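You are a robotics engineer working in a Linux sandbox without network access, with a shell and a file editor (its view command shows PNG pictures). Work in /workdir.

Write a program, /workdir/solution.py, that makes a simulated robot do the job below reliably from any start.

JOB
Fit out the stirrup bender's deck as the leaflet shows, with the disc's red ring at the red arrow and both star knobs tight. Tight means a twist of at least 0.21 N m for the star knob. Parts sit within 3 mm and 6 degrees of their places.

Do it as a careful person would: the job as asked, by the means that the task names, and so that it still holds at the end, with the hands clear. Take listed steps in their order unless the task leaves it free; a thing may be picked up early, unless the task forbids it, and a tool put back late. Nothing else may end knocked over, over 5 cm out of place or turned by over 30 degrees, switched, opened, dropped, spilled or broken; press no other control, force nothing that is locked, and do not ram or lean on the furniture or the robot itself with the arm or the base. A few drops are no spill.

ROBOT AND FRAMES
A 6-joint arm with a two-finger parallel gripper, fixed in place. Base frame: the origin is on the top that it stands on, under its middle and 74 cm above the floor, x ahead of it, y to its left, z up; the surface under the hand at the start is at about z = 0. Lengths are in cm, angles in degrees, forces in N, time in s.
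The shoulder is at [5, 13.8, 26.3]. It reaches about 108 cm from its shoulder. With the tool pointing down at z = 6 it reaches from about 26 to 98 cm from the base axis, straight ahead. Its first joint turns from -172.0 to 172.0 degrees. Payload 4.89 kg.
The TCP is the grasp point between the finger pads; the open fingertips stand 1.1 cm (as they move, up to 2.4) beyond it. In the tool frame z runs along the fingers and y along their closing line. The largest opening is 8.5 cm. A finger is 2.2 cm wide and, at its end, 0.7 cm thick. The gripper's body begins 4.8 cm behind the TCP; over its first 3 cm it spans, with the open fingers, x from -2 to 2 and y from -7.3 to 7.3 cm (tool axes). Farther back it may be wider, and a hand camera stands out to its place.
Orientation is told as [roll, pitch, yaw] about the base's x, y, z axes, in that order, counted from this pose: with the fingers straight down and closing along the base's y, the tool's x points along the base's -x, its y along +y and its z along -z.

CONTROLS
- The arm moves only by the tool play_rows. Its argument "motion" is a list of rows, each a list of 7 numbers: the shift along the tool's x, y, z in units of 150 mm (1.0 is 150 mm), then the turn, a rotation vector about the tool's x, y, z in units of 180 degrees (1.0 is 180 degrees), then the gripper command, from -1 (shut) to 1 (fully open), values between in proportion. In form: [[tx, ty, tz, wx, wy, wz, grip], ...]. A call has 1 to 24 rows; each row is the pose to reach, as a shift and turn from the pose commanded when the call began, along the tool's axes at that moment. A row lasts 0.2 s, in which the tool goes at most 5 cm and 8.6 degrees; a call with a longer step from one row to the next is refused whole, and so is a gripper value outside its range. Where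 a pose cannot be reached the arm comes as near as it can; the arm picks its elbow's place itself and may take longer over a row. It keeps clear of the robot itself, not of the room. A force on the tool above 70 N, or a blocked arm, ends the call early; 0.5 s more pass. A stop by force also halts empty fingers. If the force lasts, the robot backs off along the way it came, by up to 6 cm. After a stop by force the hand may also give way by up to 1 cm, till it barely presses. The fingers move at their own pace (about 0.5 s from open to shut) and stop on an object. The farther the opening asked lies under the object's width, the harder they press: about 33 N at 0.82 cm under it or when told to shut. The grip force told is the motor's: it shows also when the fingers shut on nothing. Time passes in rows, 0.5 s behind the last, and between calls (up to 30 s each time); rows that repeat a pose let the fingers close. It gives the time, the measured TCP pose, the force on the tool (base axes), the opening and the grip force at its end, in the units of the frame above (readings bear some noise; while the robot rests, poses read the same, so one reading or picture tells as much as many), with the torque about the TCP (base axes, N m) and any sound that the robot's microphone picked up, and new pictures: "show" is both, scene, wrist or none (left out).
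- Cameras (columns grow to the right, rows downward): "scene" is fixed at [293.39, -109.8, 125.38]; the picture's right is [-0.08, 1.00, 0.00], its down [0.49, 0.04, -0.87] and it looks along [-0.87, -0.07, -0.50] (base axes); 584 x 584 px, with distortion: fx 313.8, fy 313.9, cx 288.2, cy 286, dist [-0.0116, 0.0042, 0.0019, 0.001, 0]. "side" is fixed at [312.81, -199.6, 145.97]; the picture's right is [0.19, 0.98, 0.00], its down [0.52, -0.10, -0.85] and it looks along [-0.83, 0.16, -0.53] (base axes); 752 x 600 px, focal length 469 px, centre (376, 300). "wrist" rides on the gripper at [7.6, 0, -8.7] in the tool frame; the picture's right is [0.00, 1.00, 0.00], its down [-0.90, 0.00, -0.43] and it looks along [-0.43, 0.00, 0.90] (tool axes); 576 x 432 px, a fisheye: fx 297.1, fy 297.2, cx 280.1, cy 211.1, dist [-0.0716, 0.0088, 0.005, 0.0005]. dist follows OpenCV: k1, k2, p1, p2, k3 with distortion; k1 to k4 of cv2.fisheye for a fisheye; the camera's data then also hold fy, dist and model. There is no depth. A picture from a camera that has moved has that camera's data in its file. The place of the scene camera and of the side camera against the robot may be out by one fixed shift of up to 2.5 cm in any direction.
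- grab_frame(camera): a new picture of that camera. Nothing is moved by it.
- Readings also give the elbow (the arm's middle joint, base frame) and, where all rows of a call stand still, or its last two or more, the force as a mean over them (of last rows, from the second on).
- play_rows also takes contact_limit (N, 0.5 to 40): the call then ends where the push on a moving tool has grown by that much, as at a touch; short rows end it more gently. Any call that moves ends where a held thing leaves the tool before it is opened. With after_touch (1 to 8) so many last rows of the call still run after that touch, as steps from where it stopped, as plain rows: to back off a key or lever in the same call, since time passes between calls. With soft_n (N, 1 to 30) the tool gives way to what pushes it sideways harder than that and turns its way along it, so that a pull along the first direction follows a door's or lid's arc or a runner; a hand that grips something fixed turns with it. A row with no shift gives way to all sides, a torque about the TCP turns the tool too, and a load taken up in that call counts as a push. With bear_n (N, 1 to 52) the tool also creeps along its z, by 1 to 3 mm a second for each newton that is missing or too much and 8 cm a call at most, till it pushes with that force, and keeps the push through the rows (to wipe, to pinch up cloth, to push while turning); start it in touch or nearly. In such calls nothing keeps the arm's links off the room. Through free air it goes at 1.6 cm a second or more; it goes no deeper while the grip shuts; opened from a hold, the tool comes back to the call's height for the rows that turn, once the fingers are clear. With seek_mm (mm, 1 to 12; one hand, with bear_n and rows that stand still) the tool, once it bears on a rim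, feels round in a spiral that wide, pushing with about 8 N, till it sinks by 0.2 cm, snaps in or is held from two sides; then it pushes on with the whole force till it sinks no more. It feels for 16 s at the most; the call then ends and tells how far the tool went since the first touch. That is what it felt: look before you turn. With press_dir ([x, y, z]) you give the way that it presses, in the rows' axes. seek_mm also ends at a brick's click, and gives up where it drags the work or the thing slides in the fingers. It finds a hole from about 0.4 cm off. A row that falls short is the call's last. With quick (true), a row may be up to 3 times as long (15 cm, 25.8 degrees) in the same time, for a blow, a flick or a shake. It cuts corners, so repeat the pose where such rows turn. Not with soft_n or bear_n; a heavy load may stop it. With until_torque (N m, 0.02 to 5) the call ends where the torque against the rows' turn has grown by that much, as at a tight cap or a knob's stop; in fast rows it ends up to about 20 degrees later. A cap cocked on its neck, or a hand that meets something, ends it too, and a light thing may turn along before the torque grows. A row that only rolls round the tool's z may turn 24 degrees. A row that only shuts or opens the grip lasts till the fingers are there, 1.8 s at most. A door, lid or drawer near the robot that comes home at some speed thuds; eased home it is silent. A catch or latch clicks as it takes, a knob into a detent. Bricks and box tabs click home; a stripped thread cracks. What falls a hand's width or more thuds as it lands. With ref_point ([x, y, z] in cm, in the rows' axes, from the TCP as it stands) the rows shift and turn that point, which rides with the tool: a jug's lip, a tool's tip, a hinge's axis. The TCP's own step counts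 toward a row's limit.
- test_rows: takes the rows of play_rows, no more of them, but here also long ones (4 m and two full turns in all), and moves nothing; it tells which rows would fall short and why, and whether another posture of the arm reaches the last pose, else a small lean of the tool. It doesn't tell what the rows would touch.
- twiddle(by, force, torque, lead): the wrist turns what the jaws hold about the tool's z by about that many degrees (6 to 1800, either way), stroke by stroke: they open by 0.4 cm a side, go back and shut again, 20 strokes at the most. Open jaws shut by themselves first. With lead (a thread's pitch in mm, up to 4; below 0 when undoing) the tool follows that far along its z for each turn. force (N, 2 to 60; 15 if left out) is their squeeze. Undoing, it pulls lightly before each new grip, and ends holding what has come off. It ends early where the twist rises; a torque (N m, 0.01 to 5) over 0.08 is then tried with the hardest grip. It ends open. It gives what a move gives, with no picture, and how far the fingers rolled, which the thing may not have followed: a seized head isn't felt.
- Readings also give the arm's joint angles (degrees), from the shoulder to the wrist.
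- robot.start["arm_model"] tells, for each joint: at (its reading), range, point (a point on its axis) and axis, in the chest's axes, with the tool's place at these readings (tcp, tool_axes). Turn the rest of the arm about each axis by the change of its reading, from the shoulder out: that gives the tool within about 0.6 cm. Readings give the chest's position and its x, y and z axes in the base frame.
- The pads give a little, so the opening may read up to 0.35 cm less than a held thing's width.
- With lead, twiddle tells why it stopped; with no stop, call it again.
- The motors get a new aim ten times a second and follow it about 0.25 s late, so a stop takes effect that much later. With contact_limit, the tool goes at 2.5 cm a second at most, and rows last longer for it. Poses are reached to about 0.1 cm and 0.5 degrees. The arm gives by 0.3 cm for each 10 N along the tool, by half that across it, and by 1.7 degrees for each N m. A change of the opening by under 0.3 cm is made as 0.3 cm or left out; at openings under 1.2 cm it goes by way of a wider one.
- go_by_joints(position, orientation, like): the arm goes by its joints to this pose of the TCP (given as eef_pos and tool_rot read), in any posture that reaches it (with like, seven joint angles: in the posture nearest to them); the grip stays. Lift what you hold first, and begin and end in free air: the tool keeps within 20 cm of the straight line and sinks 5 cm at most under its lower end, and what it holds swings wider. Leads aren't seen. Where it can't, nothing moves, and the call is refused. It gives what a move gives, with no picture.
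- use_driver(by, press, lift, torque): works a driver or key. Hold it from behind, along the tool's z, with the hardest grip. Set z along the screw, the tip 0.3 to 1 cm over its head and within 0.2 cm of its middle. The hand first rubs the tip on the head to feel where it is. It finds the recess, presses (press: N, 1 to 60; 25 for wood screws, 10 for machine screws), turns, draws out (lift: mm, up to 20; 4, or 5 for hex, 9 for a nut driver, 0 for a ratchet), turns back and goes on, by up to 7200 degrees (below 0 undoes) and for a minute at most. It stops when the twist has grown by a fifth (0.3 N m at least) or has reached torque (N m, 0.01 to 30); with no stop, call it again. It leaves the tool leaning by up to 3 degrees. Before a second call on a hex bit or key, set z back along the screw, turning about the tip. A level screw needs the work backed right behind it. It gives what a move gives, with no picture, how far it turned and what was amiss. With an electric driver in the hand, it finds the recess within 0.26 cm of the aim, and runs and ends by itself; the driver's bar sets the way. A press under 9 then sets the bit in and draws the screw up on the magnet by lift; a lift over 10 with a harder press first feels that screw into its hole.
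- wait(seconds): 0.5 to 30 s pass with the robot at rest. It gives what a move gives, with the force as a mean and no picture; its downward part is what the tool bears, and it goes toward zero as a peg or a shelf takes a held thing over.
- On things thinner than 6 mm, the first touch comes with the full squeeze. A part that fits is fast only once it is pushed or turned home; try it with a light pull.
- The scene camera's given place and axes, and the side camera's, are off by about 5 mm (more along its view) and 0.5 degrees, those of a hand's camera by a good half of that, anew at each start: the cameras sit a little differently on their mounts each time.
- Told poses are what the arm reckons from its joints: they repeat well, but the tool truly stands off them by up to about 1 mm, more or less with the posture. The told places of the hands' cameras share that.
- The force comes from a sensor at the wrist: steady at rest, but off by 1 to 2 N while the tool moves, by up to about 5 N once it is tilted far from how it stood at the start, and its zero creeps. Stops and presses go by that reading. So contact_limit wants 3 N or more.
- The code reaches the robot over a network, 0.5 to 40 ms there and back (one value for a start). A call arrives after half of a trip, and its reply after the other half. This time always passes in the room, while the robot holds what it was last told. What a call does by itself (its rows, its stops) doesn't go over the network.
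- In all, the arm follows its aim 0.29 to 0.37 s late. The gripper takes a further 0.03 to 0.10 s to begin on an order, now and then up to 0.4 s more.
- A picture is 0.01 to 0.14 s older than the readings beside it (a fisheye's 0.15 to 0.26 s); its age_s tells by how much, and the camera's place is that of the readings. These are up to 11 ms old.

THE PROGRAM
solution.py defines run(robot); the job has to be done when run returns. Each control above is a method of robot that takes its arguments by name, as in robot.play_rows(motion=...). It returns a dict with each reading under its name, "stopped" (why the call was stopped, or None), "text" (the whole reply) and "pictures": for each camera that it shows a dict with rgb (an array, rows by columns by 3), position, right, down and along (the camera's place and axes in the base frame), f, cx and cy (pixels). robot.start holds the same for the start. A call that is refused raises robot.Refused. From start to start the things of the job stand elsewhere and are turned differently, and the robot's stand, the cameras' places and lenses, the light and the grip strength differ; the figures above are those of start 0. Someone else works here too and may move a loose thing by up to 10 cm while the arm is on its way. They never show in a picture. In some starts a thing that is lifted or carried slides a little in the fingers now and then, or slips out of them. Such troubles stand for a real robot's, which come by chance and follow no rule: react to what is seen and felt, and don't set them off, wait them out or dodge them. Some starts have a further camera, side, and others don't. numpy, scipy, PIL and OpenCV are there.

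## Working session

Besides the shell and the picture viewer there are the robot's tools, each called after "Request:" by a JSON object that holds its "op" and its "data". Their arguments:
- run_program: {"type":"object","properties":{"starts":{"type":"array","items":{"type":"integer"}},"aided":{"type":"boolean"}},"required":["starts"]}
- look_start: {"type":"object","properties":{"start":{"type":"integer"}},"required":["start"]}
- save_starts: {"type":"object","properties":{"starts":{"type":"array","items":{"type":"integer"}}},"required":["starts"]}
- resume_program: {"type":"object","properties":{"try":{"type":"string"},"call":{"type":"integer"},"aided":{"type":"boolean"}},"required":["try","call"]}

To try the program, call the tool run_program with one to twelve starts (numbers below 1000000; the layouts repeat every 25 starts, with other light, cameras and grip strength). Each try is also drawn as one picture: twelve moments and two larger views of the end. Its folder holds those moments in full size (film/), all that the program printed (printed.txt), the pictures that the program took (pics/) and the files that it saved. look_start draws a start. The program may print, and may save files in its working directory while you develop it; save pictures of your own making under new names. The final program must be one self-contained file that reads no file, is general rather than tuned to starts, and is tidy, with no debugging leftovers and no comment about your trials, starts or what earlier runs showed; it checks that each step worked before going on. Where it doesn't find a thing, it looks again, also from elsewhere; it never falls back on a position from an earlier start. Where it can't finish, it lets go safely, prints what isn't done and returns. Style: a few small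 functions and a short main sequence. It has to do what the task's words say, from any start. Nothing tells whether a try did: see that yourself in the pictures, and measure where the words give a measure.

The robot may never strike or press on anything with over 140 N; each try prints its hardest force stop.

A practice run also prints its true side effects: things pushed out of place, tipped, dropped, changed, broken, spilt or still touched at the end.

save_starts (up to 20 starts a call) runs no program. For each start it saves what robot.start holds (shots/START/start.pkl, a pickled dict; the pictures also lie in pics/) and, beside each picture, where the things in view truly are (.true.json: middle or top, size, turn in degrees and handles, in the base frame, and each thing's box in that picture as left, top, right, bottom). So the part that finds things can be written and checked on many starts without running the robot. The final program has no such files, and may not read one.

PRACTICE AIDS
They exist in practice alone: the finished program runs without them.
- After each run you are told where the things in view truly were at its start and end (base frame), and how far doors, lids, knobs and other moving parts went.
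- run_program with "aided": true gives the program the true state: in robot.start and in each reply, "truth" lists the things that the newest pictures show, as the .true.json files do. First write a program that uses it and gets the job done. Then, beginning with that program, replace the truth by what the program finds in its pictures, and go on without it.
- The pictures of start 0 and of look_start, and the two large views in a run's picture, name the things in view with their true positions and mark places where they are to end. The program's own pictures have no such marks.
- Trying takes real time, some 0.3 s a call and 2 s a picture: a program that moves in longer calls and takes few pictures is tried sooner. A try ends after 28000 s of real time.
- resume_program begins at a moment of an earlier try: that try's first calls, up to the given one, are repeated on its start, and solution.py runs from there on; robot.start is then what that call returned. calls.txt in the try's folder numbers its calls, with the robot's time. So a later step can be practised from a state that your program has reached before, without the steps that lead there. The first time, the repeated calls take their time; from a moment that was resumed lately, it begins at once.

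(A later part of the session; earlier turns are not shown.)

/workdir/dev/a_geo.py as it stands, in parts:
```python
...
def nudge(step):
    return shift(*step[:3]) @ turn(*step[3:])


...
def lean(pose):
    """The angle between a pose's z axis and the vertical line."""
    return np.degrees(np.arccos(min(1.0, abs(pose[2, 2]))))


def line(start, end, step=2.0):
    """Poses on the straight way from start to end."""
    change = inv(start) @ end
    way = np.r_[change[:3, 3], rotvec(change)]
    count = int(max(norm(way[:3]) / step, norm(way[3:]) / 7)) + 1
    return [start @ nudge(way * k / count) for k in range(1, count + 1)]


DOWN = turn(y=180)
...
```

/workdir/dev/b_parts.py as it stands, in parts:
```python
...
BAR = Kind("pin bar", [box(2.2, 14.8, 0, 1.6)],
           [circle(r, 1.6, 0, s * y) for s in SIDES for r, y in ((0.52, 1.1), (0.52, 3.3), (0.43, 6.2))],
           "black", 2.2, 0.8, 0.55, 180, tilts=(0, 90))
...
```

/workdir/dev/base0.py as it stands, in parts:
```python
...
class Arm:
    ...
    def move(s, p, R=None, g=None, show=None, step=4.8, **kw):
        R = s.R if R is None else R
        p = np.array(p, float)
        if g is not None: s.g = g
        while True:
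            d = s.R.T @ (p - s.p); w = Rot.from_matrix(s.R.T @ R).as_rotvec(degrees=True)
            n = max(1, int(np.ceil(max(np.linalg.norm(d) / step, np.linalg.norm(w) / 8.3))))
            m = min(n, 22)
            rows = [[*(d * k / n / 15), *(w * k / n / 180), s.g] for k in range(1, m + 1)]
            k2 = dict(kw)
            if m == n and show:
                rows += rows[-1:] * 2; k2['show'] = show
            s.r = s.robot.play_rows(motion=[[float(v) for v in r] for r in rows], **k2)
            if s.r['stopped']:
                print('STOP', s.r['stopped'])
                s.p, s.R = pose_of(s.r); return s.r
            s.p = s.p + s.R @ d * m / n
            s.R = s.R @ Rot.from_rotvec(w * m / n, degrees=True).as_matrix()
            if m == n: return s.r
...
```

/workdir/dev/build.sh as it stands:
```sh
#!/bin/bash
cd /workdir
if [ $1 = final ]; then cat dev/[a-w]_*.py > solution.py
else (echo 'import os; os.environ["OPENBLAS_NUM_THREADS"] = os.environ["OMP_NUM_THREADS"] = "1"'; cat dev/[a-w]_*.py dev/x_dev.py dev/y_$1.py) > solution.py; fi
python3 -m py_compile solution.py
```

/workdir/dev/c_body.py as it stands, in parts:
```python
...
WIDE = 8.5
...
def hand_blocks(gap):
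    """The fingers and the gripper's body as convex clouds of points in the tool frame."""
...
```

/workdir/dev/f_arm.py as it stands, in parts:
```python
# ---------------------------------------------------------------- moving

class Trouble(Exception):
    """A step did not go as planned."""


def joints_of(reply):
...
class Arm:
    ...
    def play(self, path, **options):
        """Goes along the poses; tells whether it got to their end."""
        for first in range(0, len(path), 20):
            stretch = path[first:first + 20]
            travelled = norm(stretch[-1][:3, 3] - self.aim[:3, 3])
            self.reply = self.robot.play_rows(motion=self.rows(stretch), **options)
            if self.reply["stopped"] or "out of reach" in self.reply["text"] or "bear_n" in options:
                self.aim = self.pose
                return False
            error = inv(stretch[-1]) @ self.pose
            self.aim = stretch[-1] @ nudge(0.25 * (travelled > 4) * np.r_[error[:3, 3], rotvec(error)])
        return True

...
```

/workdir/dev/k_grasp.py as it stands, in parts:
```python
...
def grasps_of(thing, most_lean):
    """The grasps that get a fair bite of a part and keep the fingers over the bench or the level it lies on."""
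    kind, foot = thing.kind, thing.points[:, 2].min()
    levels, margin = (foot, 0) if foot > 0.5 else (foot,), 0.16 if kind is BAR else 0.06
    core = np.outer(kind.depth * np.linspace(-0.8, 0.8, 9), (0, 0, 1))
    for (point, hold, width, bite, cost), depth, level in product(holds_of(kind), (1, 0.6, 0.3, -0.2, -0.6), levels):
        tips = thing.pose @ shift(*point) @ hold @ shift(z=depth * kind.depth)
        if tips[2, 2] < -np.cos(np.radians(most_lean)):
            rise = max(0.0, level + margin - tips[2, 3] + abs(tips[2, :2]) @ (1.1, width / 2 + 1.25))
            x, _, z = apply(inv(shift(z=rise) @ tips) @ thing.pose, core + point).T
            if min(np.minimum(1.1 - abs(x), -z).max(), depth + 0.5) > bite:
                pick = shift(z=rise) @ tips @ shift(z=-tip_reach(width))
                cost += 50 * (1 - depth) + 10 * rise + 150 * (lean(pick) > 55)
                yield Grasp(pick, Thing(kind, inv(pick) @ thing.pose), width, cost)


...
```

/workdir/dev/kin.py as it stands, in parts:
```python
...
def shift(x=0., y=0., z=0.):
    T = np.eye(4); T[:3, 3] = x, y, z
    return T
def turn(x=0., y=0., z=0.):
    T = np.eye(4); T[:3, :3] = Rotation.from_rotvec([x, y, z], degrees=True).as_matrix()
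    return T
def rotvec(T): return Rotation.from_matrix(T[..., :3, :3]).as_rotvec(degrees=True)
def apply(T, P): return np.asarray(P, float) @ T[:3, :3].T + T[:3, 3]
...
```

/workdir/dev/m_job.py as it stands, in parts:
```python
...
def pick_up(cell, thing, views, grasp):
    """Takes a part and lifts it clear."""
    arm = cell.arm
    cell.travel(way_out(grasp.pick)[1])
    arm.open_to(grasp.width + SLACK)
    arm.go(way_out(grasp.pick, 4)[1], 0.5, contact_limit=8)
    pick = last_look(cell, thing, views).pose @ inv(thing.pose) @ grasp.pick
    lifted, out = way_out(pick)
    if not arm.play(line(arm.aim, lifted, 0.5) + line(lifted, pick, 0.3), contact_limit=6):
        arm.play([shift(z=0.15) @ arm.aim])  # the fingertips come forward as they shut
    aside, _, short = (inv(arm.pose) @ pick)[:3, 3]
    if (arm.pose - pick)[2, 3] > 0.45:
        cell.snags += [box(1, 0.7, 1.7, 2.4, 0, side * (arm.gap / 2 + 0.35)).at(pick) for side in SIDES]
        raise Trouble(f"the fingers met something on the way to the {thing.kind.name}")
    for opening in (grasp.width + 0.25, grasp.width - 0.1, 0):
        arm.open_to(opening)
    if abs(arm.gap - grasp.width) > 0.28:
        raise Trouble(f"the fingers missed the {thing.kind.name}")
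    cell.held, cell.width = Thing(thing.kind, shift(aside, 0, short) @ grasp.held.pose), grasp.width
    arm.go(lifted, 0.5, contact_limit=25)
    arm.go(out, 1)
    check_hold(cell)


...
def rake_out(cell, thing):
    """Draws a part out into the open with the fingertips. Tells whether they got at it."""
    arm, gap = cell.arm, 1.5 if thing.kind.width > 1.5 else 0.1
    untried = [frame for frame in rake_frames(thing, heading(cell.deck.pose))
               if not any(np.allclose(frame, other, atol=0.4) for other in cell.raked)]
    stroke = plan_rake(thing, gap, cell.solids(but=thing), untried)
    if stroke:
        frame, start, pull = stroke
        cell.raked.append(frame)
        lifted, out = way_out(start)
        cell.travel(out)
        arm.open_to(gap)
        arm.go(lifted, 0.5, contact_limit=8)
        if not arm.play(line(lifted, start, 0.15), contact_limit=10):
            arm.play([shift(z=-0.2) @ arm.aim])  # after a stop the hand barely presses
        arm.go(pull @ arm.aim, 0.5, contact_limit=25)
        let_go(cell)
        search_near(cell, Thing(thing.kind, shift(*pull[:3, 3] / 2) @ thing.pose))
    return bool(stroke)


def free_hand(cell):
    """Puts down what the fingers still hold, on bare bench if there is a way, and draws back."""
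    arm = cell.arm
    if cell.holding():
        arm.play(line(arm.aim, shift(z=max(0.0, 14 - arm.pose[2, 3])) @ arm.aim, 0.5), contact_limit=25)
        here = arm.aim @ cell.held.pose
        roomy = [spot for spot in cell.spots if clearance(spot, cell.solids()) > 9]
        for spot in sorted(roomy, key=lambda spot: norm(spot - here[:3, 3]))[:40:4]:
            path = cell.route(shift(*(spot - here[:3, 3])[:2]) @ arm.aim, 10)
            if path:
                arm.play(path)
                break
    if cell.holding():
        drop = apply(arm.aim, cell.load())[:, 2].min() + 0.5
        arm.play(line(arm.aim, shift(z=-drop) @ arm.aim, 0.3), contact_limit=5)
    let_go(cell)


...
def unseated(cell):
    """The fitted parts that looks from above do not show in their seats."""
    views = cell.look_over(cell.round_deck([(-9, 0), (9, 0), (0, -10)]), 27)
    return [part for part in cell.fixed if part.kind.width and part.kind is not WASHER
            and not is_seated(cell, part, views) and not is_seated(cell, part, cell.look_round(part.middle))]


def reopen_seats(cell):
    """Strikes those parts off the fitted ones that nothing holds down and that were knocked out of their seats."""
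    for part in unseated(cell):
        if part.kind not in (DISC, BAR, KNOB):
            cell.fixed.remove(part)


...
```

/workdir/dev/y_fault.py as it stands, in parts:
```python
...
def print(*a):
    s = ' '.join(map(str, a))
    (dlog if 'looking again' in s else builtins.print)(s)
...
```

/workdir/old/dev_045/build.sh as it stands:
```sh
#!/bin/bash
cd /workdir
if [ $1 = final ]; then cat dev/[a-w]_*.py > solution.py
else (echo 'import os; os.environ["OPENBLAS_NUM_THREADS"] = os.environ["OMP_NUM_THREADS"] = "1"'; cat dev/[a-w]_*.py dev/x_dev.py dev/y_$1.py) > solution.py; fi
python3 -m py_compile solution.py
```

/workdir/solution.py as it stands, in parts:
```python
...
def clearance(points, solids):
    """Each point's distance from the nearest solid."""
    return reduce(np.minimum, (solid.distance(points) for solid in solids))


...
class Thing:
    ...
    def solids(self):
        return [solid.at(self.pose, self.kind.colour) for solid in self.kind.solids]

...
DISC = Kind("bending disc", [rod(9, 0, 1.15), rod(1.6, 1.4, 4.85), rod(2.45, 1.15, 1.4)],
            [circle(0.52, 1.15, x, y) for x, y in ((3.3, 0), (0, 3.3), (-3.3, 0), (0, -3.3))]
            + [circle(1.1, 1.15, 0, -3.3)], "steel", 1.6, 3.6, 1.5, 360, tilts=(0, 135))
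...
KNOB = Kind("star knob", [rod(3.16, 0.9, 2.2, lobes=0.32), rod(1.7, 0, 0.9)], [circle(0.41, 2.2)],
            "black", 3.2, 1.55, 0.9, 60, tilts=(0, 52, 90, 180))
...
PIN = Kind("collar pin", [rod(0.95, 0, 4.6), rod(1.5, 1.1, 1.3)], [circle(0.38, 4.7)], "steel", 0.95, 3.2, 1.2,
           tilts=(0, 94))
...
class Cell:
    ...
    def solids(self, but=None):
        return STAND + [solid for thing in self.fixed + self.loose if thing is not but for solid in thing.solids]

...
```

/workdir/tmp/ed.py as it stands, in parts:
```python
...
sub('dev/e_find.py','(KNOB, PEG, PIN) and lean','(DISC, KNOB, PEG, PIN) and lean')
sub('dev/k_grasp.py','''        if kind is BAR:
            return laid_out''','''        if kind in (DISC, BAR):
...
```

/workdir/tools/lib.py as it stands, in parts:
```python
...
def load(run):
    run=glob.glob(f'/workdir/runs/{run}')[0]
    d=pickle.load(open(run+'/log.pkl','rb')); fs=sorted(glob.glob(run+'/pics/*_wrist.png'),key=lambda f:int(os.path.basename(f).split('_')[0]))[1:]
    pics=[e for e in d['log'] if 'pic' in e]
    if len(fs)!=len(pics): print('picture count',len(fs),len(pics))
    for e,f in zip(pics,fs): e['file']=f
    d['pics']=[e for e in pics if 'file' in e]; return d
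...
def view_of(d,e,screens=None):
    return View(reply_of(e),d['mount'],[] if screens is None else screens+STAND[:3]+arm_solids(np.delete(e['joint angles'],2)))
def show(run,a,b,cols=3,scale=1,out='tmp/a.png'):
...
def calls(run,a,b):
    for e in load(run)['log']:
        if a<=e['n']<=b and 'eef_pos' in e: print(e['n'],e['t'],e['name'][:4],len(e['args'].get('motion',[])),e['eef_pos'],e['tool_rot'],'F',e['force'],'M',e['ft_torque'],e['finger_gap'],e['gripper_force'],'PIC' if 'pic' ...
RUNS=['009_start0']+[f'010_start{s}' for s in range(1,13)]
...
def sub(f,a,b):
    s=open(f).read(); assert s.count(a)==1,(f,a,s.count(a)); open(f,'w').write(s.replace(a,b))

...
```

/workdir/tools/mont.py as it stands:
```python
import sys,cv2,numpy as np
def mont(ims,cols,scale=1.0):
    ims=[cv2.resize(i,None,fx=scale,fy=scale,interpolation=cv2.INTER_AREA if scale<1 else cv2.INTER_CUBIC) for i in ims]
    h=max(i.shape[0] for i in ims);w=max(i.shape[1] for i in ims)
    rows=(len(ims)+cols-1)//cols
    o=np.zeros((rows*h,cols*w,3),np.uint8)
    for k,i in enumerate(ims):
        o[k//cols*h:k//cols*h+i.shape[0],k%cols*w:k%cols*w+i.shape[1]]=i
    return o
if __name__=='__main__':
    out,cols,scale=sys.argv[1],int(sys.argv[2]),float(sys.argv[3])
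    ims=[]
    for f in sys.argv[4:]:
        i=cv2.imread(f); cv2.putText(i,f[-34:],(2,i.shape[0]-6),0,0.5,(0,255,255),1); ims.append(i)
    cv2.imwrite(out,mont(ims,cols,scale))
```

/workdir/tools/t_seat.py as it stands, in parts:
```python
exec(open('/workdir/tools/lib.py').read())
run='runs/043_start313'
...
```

```bash
cd /workdir && cat > tools/t_tip.py <<'E'
exec(open('/workdir/tools/lib.py').read())
def pose_of(e):
    r,p,y=e['tool_rot']; return shift(*e['eef_pos'])@turn(z=y)@turn(y=p)@turn(x=r)@DOWN
for run in sorted(glob.glob('runs/046_*')+glob.glob('runs/032_*')):
    d=pickle.load(open(run+'/log.pkl','rb')); L=[e for e in d['log'] if e['name']=='play_rows']
    for i in range(3,len(L)-1):
        g=lambda e:e['args']['motion'][-1][6]
        if g(L[i])==-1 and g(L[i-1])>-1 and abs(g(L[i-1])-(2*2.1/WIDE-1))<1e-3:
            a=L[i-2]; P=pose_of(a); low=apply(P,np.vstack(hand_blocks(2.2)))[:,2].min()
            if low<0.3: print(run[5:],L[i]['n'],'lean %.0f low %.2f deckz %.2f'%(lean(P),low,d['deck'][2,3]),'d',np.subtract(L[i]['eef_pos'],a['eef_pos']).round(2),'F',L[i]['force'],'M',L[i]['ft_torque'],'STOP' if L[i]['stopped'] else '', np.round(a['joint angles']) if L[i]['stopped'] else '')
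E
python3 tools/t_tip.py
```

```text
032_start302 164 lean 10 low 0.08 deckz -0.00 d [0.01 0.   0.01] F [0.6, 0.7, 0.9] M [-0.03, 0.0, -0.02]  
032_start302 200 lean 0 low 0.27 deckz -0.00 d [-0.02 -0.01 -0.01] F [-0.3, -0.1, 0.3] M [0.03, -0.07, 0.0]  
032_start302 254 lean 0 low 0.25 deckz -0.00 d [ 0.01 -0.01  0.  ] F [-0.1, 0.5, 0.2] M [-0.12, 0.08, 0.01]  
032_start302 751 lean 0 low 0.30 deckz -0.00 d [0. 0. 0.] F [-1.1, 0.3, 1.3] M [-0.04, -0.17, 0.02]  
032_start305 245 lean 20 low 0.02 deckz 0.00 d [ 0.   -0.01  0.  ] F [1.3, -1.1, 1.8] M [0.07, 0.1, -0.02]  
032_start309 126 lean 20 low 0.01 deckz 0.00 d [0.02 0.07 0.  ] F [0.5, 0.9, -0.7] M [-0.05, 0.02, 0.03] STOP [ 54.  16.   0. 154. 151.  96. -18.]
032_start309 164 lean 20 low 0.05 deckz 0.00 d [-0.03  0.   -0.01] F [-0.7, 0.3, -1.3] M [-0.12, -0.05, 0.06]  
032_start309 233 lean 0 low 0.22 deckz 0.00 d [-0.01 -0.01 -0.01] F [0.3, 0.1, 0.8] M [-0.13, 0.04, 0.0]  
032_start311 129 lean 0 low 0.26 deckz -0.00 d [0. 0. 0.] F [0.6, 0.1, -0.2] M [0.06, 0.02, 0.0]  
032_start311 158 lean 20 low 0.00 deckz -0.00 d [-0.03  0.    0.02] F [-0.4, 0.7, -0.4] M [-0.05, -0.02, 0.02]  
046_start337 158 lean 20 low -0.04 deckz 0.00 d [0.15 0.03 0.16] F [2.2, -0.9, 0.4] M [0.11, -0.18, 0.04] STOP [-24.  21.   0. 157. 169. 108. -65.]
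046_start337 201 lean 20 low 0.15 deckz 0.00 d [0.01 0.02 0.  ] F [-0.3, 1.6, 0.3] M [-0.14, -0.02, -0.01]  
046_start337 228 lean 0 low 0.20 deckz 0.00 d [-0.01  0.01  0.03] F [-0.9, 0.4, 0.8] M [0.05, -0.01, -0.03]  
046_start338 157 lean 40 low 0.14 deckz -0.00 d [ 0.02 -0.01  0.  ] F [0.5, -3.8, 0.1] M [0.4, 0.1, -0.29]  
046_start338 197 lean 0 low 0.24 deckz -0.00 d [0. 0. 0.] F [0.1, -0.9, 0.6] M [0.36, -0.16, 0.0]  
046_start338 224 lean 10 low 0.13 deckz -0.00 d [-0.02  0.01  0.  ] F [-0.7, -1.2, 0.5] M [0.25, -0.14, 0.02]  
046_start339 165 lean 10 low 0.14 deckz 0.00 d [0. 0. 0.] F [-1.9, -2.1, 6.9] M [0.05, 0.09, 0.05]  
046_start339 192 lean 20 low 0.11 deckz 0.00 d [0.01 0.01 0.01] F [-1.2, 1.2, 7.1] M [0.34, 0.17, -0.08]  
046_start340 129 lean 0 low 0.17 deckz -0.00 d [-0.01 -0.05  0.  ] F [-0.3, -0.1, 0.6] M [-0.07, -0.04, 0.06]  
046_start340 156 lean 0 low 0.13 deckz -0.00 d [0.   0.01 0.  ] F [-0.5, -0.4, 0.9] M [0.21, -0.13, 0.06]  
046_start341 127 lean 0 low 0.23 deckz -0.00 d [0. 0. 0.] F [-0.9, 0.6, 0.7] M [-0.03, -0.11, 0.0]  
046_start341 154 lean 10 low 0.13 deckz -0.00 d [-0.01  0.    0.  ] F [-1.4, 0.7, 0.6] M [-0.07, -0.17, 0.04]  
046_start341 394 lean 10 low 0.17 deckz -0.00 d [0.   0.   0.01] F [0.0, 0.5, 0.6] M [-0.1, 0.02, -0.03]  
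046_start342 160 lean 20 low 0.18 deckz -0.00 d [-0.04  0.01  0.01] F [-0.4, 1.1, 0.7] M [-0.14, 0.11, -0.04]  
046_start342 187 lean 0 low 0.26 deckz -0.00 d [ 0.01 -0.01  0.  ] F [0.2, -1.1, 0.0] M [0.1, 0.02, 0.05]  
046_start343 127 lean 20 low 0.13 deckz -0.00 d [-0.01  0.   -0.01] F [0.6, 0.6, -0.1] M [-0.14, 0.1, -0.02]  
046_start343 154 lean 0 low 0.25 deckz -0.00 d [0. 0. 0.] F [-0.1, -0.2, 1.8] M [-0.03, 0.06, -0.04]  
046_start343 459 lean 10 low 0.18 deckz -0.00 d [0. 0. 0.] F [0.4, -0.5, -0.6] M [0.06, 0.09, -0.04]  
046_start344 129 lean 0 low 0.27 deckz 0.00 d [-0.01  0.02  0.01] F [0.1, -0.4, 0.5] M [0.05, 0.05, 0.03]  
046_start344 157 lean 0 low 0.14 deckz 0.00 d [0. 0. 0.] F [-0.3, 0.1, 1.9] M [-0.08, -0.11, -0.05]  
046_start345 197 lean 0 low 0.15 deckz -0.00 d [ 0.   -0.01  0.01] F [0.0, -0.3, 0.9] M [0.03, 0.03, 0.06]  
046_start346 159 lean 20 low 0.19 deckz 0.00 d [-0.01  0.    0.  ] F [-0.3, -0.3, -0.4] M [0.06, -0.07, 0.03]  
046_start346 186 lean 0 low 0.24 deckz 0.00 d [-0.04 -0.04 -0.05] F [-1.6, -1.7, 8.2] M [-0.1, 0.07, 0.06]  
046_start346 463 lean 10 low 0.20 deckz 0.00 d [0. 0. 0.] F [-0.9, 0.2, 1.0] M [-0.05, -0.16, -0.01]  
046_start347 181 lean 40 low 0.06 deckz -0.00 d [0.01 0.01 0.  ] F [-1.3, 3.3, 0.5] M [-0.32, -0.21, 0.15]  
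046_start347 221 lean 0 low 0.21 deckz -0.00 d [-0.01  0.    0.  ] F [-0.6, -0.4, 0.1] M [0.04, -0.08, -0.01]  
046_start347 248 lean 10 low 0.16 deckz -0.00 d [0. 0. 0.] F [-1.6, 0.6, 1.9] M [-0.04, -0.05, 0.04]  
046_start347 636 lean 20 low 0.11 deckz -0.00 d [0.   0.   0.01] F [0.7, -2.1, 1.0] M [0.28, 0.12, 0.0]  
046_start348 126 lean 0 low 0.17 deckz 0.00 d [-0.01  0.    0.  ] F [-0.6, -0.1, 0.8] M [-0.06, -0.11, -0.01]  
046_start348 153 lean 0 low 0.27 deckz 0.00 d [0. 0. 0.] F [-0.6, 0.2, 0.6] M [-0.01, -0.05, 0.02]  
```

```bash
cd /workdir && cat > tools/t_aim.py <<'E'
exec(open('/workdir/tools/lib.py').read())
def pose_of(e):
    r,p,y=e['tool_rot']; return shift(*e['eef_pos'])@turn(z=y)@turn(y=p)@turn(x=r)@DOWN
def aims(run):
    d=pickle.load(open(f'runs/{run}/log.pkl','rb')); aim=None; out=[]
    for e in d['log']:
        if 'eef_pos' not in e: continue
        P=pose_of(e)
        if aim is None or e['name']!='play_rows': aim=P; continue
        r=np.array(e['args']['motion'][-1]); goal=aim@nudge(np.r_[r[:3]*15,r[3:6]*180]); tr=norm(goal[:3,3]-aim[:3,3])
        out.append((e,goal,P,tr))
        if e['stopped'] or 'out of reach' in e['text'] or 'bear_n' in e['args']: aim=P
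        else:
            er=inv(goal)@P; aim=goal@nudge(.25*(tr>4)*np.r_[er[:3,3],rotvec(er)])
    return out
if __name__=='__main__':
    for e,g,P,tr in aims(sys.argv[1]):
        if int(sys.argv[2])<=e['n']<=int(sys.argv[3]): print(e['n'],'%.1f'%tr,e['eef_pos'],'err',(P-g)[:3,3].round(2),rotvec(inv(g)@P).round(1),np.round(e['joint angles']).astype(int),e['force'],{k:v for k,v in e['args'].items() if k!='motion'},(e['stopped'] or '')[:40])
E
python3 tools/t_aim.py 046_start337 138 158; echo; python3 tools/t_aim.py 032_start309 118 126; python3 tools/t_aim.py 046_start342 124 129; python3 -c "
import pickle,glob
s=pickle.load(open(glob.glob('/workdir/shots/*/start.pkl')[0],'rb'))
print([j['range'] for j in s['arm_model']['joints']] if 'joints' in s['arm_model'] else s['arm_model'])"
```

```text
138 0.4 [27.53, -53.94, 11.42] err [-0.   -0.05  0.  ] [-0.3 -0.2  0. ] [-82  27   0 109 137  90  23] [-0.7, -0.1, -5.0] {'contact_limit': 8} 
139 1.5 [27.53, -53.9, 9.91] err [-0.   -0.01 -0.01] [-0.3 -0.2  0. ] [-82  29   0 110 139  90  23] [-0.6, -0.7, -5.4] {'contact_limit': 5} 
140 2.3 [27.51, -53.92, 9.29] err [-0.02 -0.03  1.66] [-0.3 -0.2  0. ] [-82  30   0 110 140  90  23] [-0.7, -0.6, -5.4] {'contact_limit': 5} stopped in row 9: the force on the tool 
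141 0.0 [27.52, -54.0, 8.51] err [ 0.01 -0.08 -0.78] [0.2 0.6 0.7] [-82  31   0 110 140  90  24] [2.0, 2.8, 1.9] {'bear_n': 10, 'seek_mm': 2, 'press_dir': [1.2246300119920406e-16, -0.005235963831419579, 0.9999862922474266]} 
142 0.0 [27.51, -53.97, 8.51] err [-0.01  0.03  0.  ] [ 0.  0. -0.] [-82  30   0 110 140  90  24] [-0.7, -0.4, 0.3] {} 
143 1.5 [27.33, -54.02, 9.79] err [-0.19 -0.02 -0.22] [-0.1 -0.4 -1. ] [-82  29   0 110 139  90  23] [-0.5, -0.7, 0.1] {} 
144 4.0 [27.32, -54.07, 13.77] err [-0.18 -0.03 -0.24] [-0.1 -0.4 -1. ] [-82  25   0 108 133  90  23] [-0.6, -0.3, -0.1] {} 
145 0.0 [27.32, -54.08, 13.78] err [-0.14 -0.03 -0.17] [-0.1 -0.3 -0.8] [-82  25   0 108 133  90  23] [-0.4, -0.3, -0.1] {'show': 'wrist'} 
146 0.0 [27.32, -54.08, 13.78] err [-0.14 -0.03 -0.17] [-0.1 -0.3 -0.8] [-82  25   0 108 133  90  23] [-0.5, -0.4, -0.1] {} 
148 40.7 [33.47, -14.04, 10.29] err [-0.6  -0.03 -0.32] [ 0.6 -0.3 -0.6] [-46   4   0 142 134  98  12] [-0.3, -0.3, 0.3] {} 
149 0.0 [33.48, -14.06, 10.29] err [-0.44 -0.04 -0.24] [ 0.3 -0.1 -0.4] [-46   4   0 142 134  98  12] [-0.1, -0.4, 0.2] {'show': 'wrist'} 
151 11.5 [31.22, -2.71, 10.47] err [-0.56  0.03 -0.31] [ 0.2 -0.1 -0.6] [-20  -1   0 151 140 108 -61] [-0.2, 0.1, 0.2] {} 
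152 0.0 [31.23, -2.71, 10.46] err [-0.41  0.02 -0.24] [ 0.1 -0.1 -0.4] [-20  -1   0 151 140 108 -61] [-0.4, 0.2, 0.3] {} 
153 4.2 [30.3, -3.75, 6.59] err [-0.4  -0.04 -0.19] [ 0.2 -0.1 -0.6] [-23   8   0 155 154 108 -64] [-0.4, 0.4, 0.2] {'contact_limit': 8} 
154 0.0 [30.29, -3.74, 6.6] err [-0.31 -0.02 -0.13] [ 0.2 -0.1 -0.5] [-23   8   0 155 154 108 -64] [-0.4, 0.4, 0.2] {'show': 'wrist'} 
155 4.1 [29.71, -4.32, 2.59] err [-0.29 -0.01 -0.18] [ 0.1 -0.1 -0.2] [-24  21   0 157 169 108 -65] [-0.3, 0.3, 0.4] {'contact_limit': 6} 
156 0.0 [29.71, -4.32, 2.59] err [-0.22 -0.01 -0.13] [ 0.  -0.1 -0. ] [-24  21   0 157 169 108 -65] [0.2, 0.5, 0.8] {} 
157 0.0 [29.79, -4.29, 2.69] err [-0.14  0.02 -0.03] [ 0.1 -0.4 -0.1] [-24  21   0 157 169 108 -65] [0.1, 0.5, 0.6] {} 
158 0.0 [29.86, -4.29, 2.75] err [-0.07  0.02  0.03] [ 0.3 -0.2 -0. ] [-24  21   0 157 169 108 -65] [2.2, -0.9, 0.4] {} stopped in row 2: the force on the tool 

119 4.3 [9.97, 25.12, 10.57] err [ 0.03  0.07 -0.14] [ 0.2 -0.3  0. ] [ 56  -1   0 147 126  96 -17] [-0.2, 1.1, -1.3] {} 
120 0.0 [9.97, 25.12, 10.57] err [ 0.03  0.05 -0.1 ] [ 0.2 -0.1  0. ] [ 56  -1   0 147 126  96 -17] [0.0, 1.0, -1.5] {} 
121 4.2 [9.53, 23.75, 6.62] err [ 0.01  0.1  -0.09] [ 0.2 -0.2  0. ] [ 55   6   0 151 138  96 -17] [0.0, 0.5, -1.0] {'contact_limit': 8} 
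122 0.0 [9.53, 23.75, 6.63] err [ 0.01  0.07 -0.06] [ 0.2 -0.2  0. ] [ 55   6   0 151 138  96 -17] [0.2, 0.7, -0.9] {'show': 'wrist'} 
123 4.1 [9.25, 22.77, 2.62] err [ 0.   -0.01 -0.08] [-0.  -0.1  0.4] [ 54  16   0 154 151  96 -18] [0.0, 0.7, -0.8] {'contact_limit': 6} 
124 0.0 [9.25, 22.78, 2.64] err [ 0.    0.   -0.04] [-0.  -0.1  0.3] [ 54  16   0 154 151  96 -18] [-0.3, 0.5, -0.9] {} 
125 0.0 [9.3, 22.88, 2.64] err [ 0.05  0.1  -0.04] [ 0.  -0.1  0.2] [ 54  16   0 154 150  96 -18] [-1.0, 2.1, 15.8] {} stopped in row 2: the force on the tool 
126 0.0 [9.27, 22.85, 2.64] err [-0.03 -0.03 -0.  ] [-0.1 -0.1  0. ] [ 54  16   0 154 151  96 -18] [0.5, 0.9, -0.7] {} stopped in row 2: the force on the tool 
124 6.2 [4.82, 20.53, 11.6] err [-0.   -0.02 -0.02] [ 0.3 -0.1 -0.2] [ 66   4   0 141 106 100 -11] [0.2, 1.7, -3.0] {} 
125 0.0 [4.82, 20.52, 11.6] err [-0.   -0.03 -0.02] [ 0.2  0.  -0.1] [ 66   4   0 141 106 100 -11] [0.3, 1.3, -3.1] {} 
126 8.5 [3.95, 15.07, 5.07] err [-0.   -0.1  -0.05] [ 0.3 -0.  -0.2] [ 63  13   0 152 126 101 -14] [0.6, 2.0, -2.2] {'contact_limit': 8} 
127 1.5 [3.91, 15.16, 3.75] err [-0.04 -0.01  0.13] [ 0.3 -0.  -0.2] [ 64  17   0 152 130 101 -14] [0.6, 0.7, -2.9] {'contact_limit': 10} stopped in row 10: the force on the tool
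128 0.2 [3.93, 15.2, 3.68] err [0.02 0.04 0.13] [-0.1  0.   0. ] [ 64  17   0 152 131 101 -14] [-0.2, 2.1, 1.6] {} 
129 9.6 [5.44, 24.53, 3.7] err [-0.   -0.11  0.15] [-0.   0.3 -0. ] [ 68  23   0 137 121  99 -10] [-0.1, -2.9, 6.1] {'contact_limit': 25} 
{'at': [-80.85, 5.66, 0.0, 109.66, 115.35, 90.03, -80.88], 'range': [[-170.0, 170.0], [-95.0, 112.0], [0.0, 0.0], [2.0, 164.0], [-66.0, 273.0], [-170.0, 170.0], [-175.0, 175.0]], 'point': [[6.0, 0.0, 0.0], [19.62, 2.19, 0.0], [19.62, 2.19, 0.0], [7.36, -4.02, 42.3], [12.99, -39.01, 25.54], [25.53, -36.99, 25.54], [27.12, -46.87, 15.54]], 'axis': [[0.0, 0.0, 1.0], [0.9873, 0.159, 0.0], [0.0, 0.0, 0.0], [0.9873, 0.159, 0.0], [-0.9873, -0.159, 0.0], [-0.159, 0.9873, -0.0006], [-0.0004, -0.0007, -1.0]], 'slides': [False, False, False, False, False, False, False], 'tcp': [27.11, -46.88, 1.34], 'tool_axes': [[-1.0, -0.0005, 0.0004], [-0.0005, 1.0, -0.0007], [-0.0004, -0.0007, -1.0]]}
```

```bash
cd /workdir && cat > tools/t_aim2.py <<'E'
exec(open('/workdir/tools/lib.py').read())
def pose_of(e):
    r,p,y=e['tool_rot']; return shift(*e['eef_pos'])@turn(z=y)@turn(y=p)@turn(x=r)@DOWN
LOGS=[]
for run in sorted(glob.glob('runs/046_*')+glob.glob('runs/032_*')+glob.glob('runs/041_*')):
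    d=pickle.load(open(run+'/log.pkl','rb')); L=[]
    for e in d['log']:
        if 'eef_pos' not in e: continue
        step=None
        if e['name']=='play_rows':
            r=np.array(e['args']['motion'][-1]); step=nudge(np.r_[r[:3]*15,r[3:6]*180])
        why='twiddle' if step is None else 'bear' if 'bear_n' in e['args'] else 'stop' if e['stopped'] or 'out of reach' in e['text'] else None
        L.append((pose_of(e),step,why,e['args'].get('contact_limit'),run,e['n']))
    LOGS.append(L)
def sim(gain,mint,verbose=False):
    E={6:[],5:[]}; first={}
    for L in LOGS:
        aim=L[0][0]; n=3; last=None
        for P,step,why,cl,run,k in L[1:]:
            if why: aim=P; n=0; last=why; continue
            g=aim@step; er=inv(g)@P; v=np.r_[er[:3,3],rotvec(er)]
            if cl in E: E[cl].append(np.r_[(P-g)[:3,3],norm(v[3:])])
            if norm(step[:3,3])>mint:
                n+=1
                if n==1: first.setdefault(last,[]).append((norm(v[:3]),norm(v[3:])))
                aim=g@nudge(gain(n,v)*v)
            else: aim=g
    s=''
    for c in E:
        a=np.array(E[c]); h=norm(a[:,:2],axis=1); s+=' | cl%d xy rms %.3f p99 %.2f max %.2f z rms %.3f min %.2f rot rms %.2f max %.1f'%(c,np.sqrt((h**2).mean()),np.percentile(h,99),h.max(),a[:,2].std(),a[:,2].min(),np.sqrt((a[:,3]**2).mean()),a[:,3].max())
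    if verbose: print({k:(len(v),np.mean(v,0).round(2),np.max(v,0).round(2)) for k,v in first.items()})
    return s
print('now   ',sim(lambda n,v:.25,4,True))
print('.5    ',sim(lambda n,v:.5,3))
print('1/n   ',sim(lambda n,v:max(.25,1/n),3))
print('1/n .4',sim(lambda n,v:np.r_[[max(.4,1/n)]*3,[max(.2,1/n)]*3],3))
print('1/n+.3',sim(lambda n,v:np.r_[[max(.4,1/(n+.3))]*3,[max(.2,1/(n+.3))]*3],3))
print('size  ',sim(lambda n,v:np.clip(norm(v[:3])/.4,.25,1),3))
print('size3 ',sim(lambda n,v:min(norm(v[:3])/.3,1),3))
print('sizes ',sim(lambda n,v:np.r_[[min(norm(v[:3])/.3,1)]*3,[min(norm(v[3:])/1.5,1)]*3],3))
print('each  ',sim(lambda n,v:np.clip(abs(v)/(.3,.3,.3,1.2,1.2,1.2),.25,1),3))
print('each1 ',sim(lambda n,v:np.clip(abs(v)/(.3,.3,.3,1.2,1.2,1.2),.25,1),1))
print('each2 ',sim(lambda n,v:np.clip(abs(v)/(.2,.2,.2,1,1,1),.25,1),3))
E
python3 tools/t_aim2.py
```

```text
{'stop': (432, array([0.07, 0.08]), array([0.29, 0.73])), 'bear': (21, array([0.13, 0.35]), array([0.47, 2.18])), 'twiddle': (48, array([0.05, 0.02]), array([0.09, 0.14]))}
now     | cl6 xy rms 0.057 p99 0.13 max 0.40 z rms 0.039 min -0.22 rot rms 0.27 max 1.2 | cl5 xy rms 0.048 p99 0.10 max 0.17 z rms 0.042 min -0.13 rot rms 0.25 max 0.7
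.5      | cl6 xy rms 0.042 p99 0.09 max 0.10 z rms 0.030 min -0.08 rot rms 0.23 max 0.5 | cl5 xy rms 0.049 p99 0.10 max 0.17 z rms 0.043 min -0.13 rot rms 0.23 max 0.6
1/n     | cl6 xy rms 0.044 p99 0.09 max 0.11 z rms 0.031 min -0.09 rot rms 0.24 max 0.5 | cl5 xy rms 0.050 p99 0.11 max 0.17 z rms 0.044 min -0.14 rot rms 0.25 max 0.5
1/n .4  | cl6 xy rms 0.042 p99 0.09 max 0.11 z rms 0.030 min -0.08 rot rms 0.25 max 0.5 | cl5 xy rms 0.045 p99 0.10 max 0.15 z rms 0.039 min -0.12 rot rms 0.26 max 0.5
1/n+.3  | cl6 xy rms 0.042 p99 0.09 max 0.10 z rms 0.030 min -0.08 rot rms 0.25 max 0.5 | cl5 xy rms 0.045 p99 0.10 max 0.14 z rms 0.039 min -0.12 rot rms 0.26 max 0.5
size    | cl6 xy rms 0.044 p99 0.09 max 0.10 z rms 0.032 min -0.09 rot rms 0.24 max 0.5 | cl5 xy rms 0.048 p99 0.10 max 0.13 z rms 0.042 min -0.12 rot rms 0.25 max 0.5
size3   | cl6 xy rms 0.044 p99 0.10 max 0.10 z rms 0.031 min -0.09 rot rms 0.26 max 0.5 | cl5 xy rms 0.046 p99 0.10 max 0.12 z rms 0.039 min -0.11 rot rms 0.25 max 0.5
sizes   | cl6 xy rms 0.043 p99 0.09 max 0.11 z rms 0.031 min -0.10 rot rms 0.26 max 0.5 | cl5 xy rms 0.046 p99 0.10 max 0.11 z rms 0.039 min -0.11 rot rms 0.26 max 0.4
each    | cl6 xy rms 0.044 p99 0.09 max 0.10 z rms 0.032 min -0.09 rot rms 0.25 max 0.5 | cl5 xy rms 0.047 p99 0.10 max 0.13 z rms 0.042 min -0.12 rot rms 0.25 max 0.5
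each1   | cl6 xy rms 0.044 p99 0.09 max 0.10 z rms 0.031 min -0.09 rot rms 0.25 max 0.5 | cl5 xy rms 0.045 p99 0.11 max 0.12 z rms 0.040 min -0.12 rot rms 0.22 max 0.5
each2   | cl6 xy rms 0.043 p99 0.09 max 0.10 z rms 0.030 min -0.09 rot rms 0.25 max 0.5 | cl5 xy rms 0.047 p99 0.10 max 0.12 z rms 0.039 min -0.11 rot rms 0.25 max 0.5
```

```bash
cd /workdir && python3 - <<'E'
exec(open('/workdir/tools/lib.py').read())
sub('dev/f_arm.py','''            error = inv(stretch[-1]) @ self.pose
            self.aim = stretch[-1] @ nudge(0.25 * (travelled > 4) * np.r_[error[:3, 3], rotvec(error)])
''','''            miss = inv(stretch[-1]) @ self.pose
            miss = np.r_[miss[:3, 3], rotvec(miss)] * (travelled > 1)
            self.aim = stretch[-1] @ nudge(miss * np.clip(abs(miss) / SCATTER, 0.25, 1))
''')
sub('dev/f_arm.py','''# ---------------------------------------------------------------- moving

''','''# ---------------------------------------------------------------- moving

SCATTER = (0.3, 0.3, 0.3, 1.2, 1.2, 1.2)  # a pose that is missed by more than this was not the one commanded


''')
sub('dev/k_grasp.py','0.16 if kind is BAR','0.2 if kind is BAR')
sub('dev/m_job.py','line(lifted, start, 0.15)','line(lifted, start, 0.08)')
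sub('dev/m_job.py','line(lifted, pick, 0.3)','line(lifted, pick, 0.15)')
sub('dev/m_job.py','shift(z=-drop) @ arm.aim, 0.3)','shift(z=-drop) @ arm.aim, 0.15)')
import re,collections
S=collections.defaultdict(list)
for f in glob.glob('runs/046_*/dev.txt'):
    for l in open(f):
        m=re.match(r'\[\d+\] is_seated ([a-z ]+)@.* -> (\w+) share (\S+) off (\S+) views (\d+)',l)
        if m:
            S[m[1],m[5]].append((float(m[3]),float(m[4])))
            if m[2]=='False': print(f[5:17],l.strip())
for k,v in sorted(S.items()):
    v=np.array(v); print(k,len(v),'share min %.2f med %.2f off max %.2f  margin min %.2f'%(v[:,0].min(),np.median(v[:,0]),v[:,1].max(),(2*(v[:,0]-.28)-v[:,1]).min()))
E
grep -h "plan_move pin bar" runs/046_*/dev.txt | sed 's/.*-> //' | sort | uniq -c
```

```text
('bending disc', '1') 12 share min 0.74 med 0.80 off max 0.09  margin min 0.88
('bending disc', '3') 23 share min 0.73 med 0.77 off max 0.07  margin min 0.86
('centre sleeve', '1') 12 share min 0.64 med 0.70 off max 0.07  margin min 0.68
('centre sleeve', '3') 13 share min 0.69 med 0.80 off max 0.06  margin min 0.80
('collar pin', '1') 24 share min 0.52 med 0.72 off max 0.15  margin min 0.45
('collar pin', '3') 26 share min 0.35 med 0.67 off max 0.14  margin min 0.10
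('feed roller', '1') 23 share min 0.63 med 0.71 off max 0.15  margin min 0.67
('feed roller', '3') 34 share min 0.62 med 0.74 off max 0.14  margin min 0.57
('pin bar', '1') 24 share min 0.67 med 0.74 off max 0.07  margin min 0.75
('pin bar', '3') 42 share min 0.74 med 0.83 off max 0.07  margin min 0.87
('pin roller', '1') 24 share min 0.61 med 0.69 off max 0.14  margin min 0.58
('pin roller', '3') 24 share min 0.56 med 0.73 off max 0.13  margin min 0.53
('star knob', '1') 24 share min 0.62 med 0.73 off max 0.05  margin min 0.64
('star knob', '3') 40 share min 0.62 med 0.75 off max 0.06  margin min 0.64
('stop peg', '1') 12 share min 0.53 med 0.71 off max 0.08  margin min 0.46
('stop peg', '3') 16 share min 0.75 med 0.78 off max 0.07  margin min 0.89
('thrust washer', '1') 12 share min 0.58 med 0.71 off max 0.08  margin min 0.52
      9 None 0s
      2 None 1s
      1 None 2s
     15 grasp(l0 w2.2 c0) 0s
      5 grasp(l10 w2.2 c1) 0s
      4 grasp(l20 w2.2 c129) 0s
      1 grasp(l20 w2.2 c3) 0s
      1 grasp(l20 w2.2 c34) 1s
      2 grasp(l40 w2.2 c5) 0s
```

```bash
cd /workdir && python3 - <<'E'
exec(open('/workdir/tools/lib.py').read())
sub('dev/m_job.py','''    for part in unseated(cell):
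        if part.kind not in (DISC, BAR, KNOB):
            cell.fixed.remove(part)
''','''    for part in unseated(cell)[::-1]:
        under_roller = part.kind is PIN and clearance(part.middle, cell.solids(but=part)) < 0
        if part.kind not in (DISC, BAR, KNOB) and not under_roller:
            cell.fixed.remove(part)
''')
E
dev/build.sh final && awk 'length>120' solution.py; wc -l solution.py; head -22 solution.py; python3 -m pyflakes solution.py 2>&1 | head; grep -n -E "open\(|truth|pickle" solution.py; cp -r dev old/dev_047; cp solution.py old/solution_047.py
```

```text
1504 solution.py
"""Fits out the stirrup bender's deck, part by part, by the wrist camera and by touch.

Lengths are in cm and angles in degrees. A pose is a 4 x 4 matrix in the base frame. The deck's own
frame has its origin on the bench under the spindle, with the red arrow on its -y side.
"""
from collections import Counter
from dataclasses import dataclass, field
from functools import cached_property, reduce
from itertools import product

import cv2
import numpy as np
from numpy.linalg import inv, norm
from scipy.spatial.transform import Rotation


# ---------------------------------------------------------------- geometry

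def shift(x=0.0, y=0.0, z=0.0):
    pose = np.eye(4)
    pose[:3, 3] = x, y, z
    return pose
python3.13: No module named pyflakes
```

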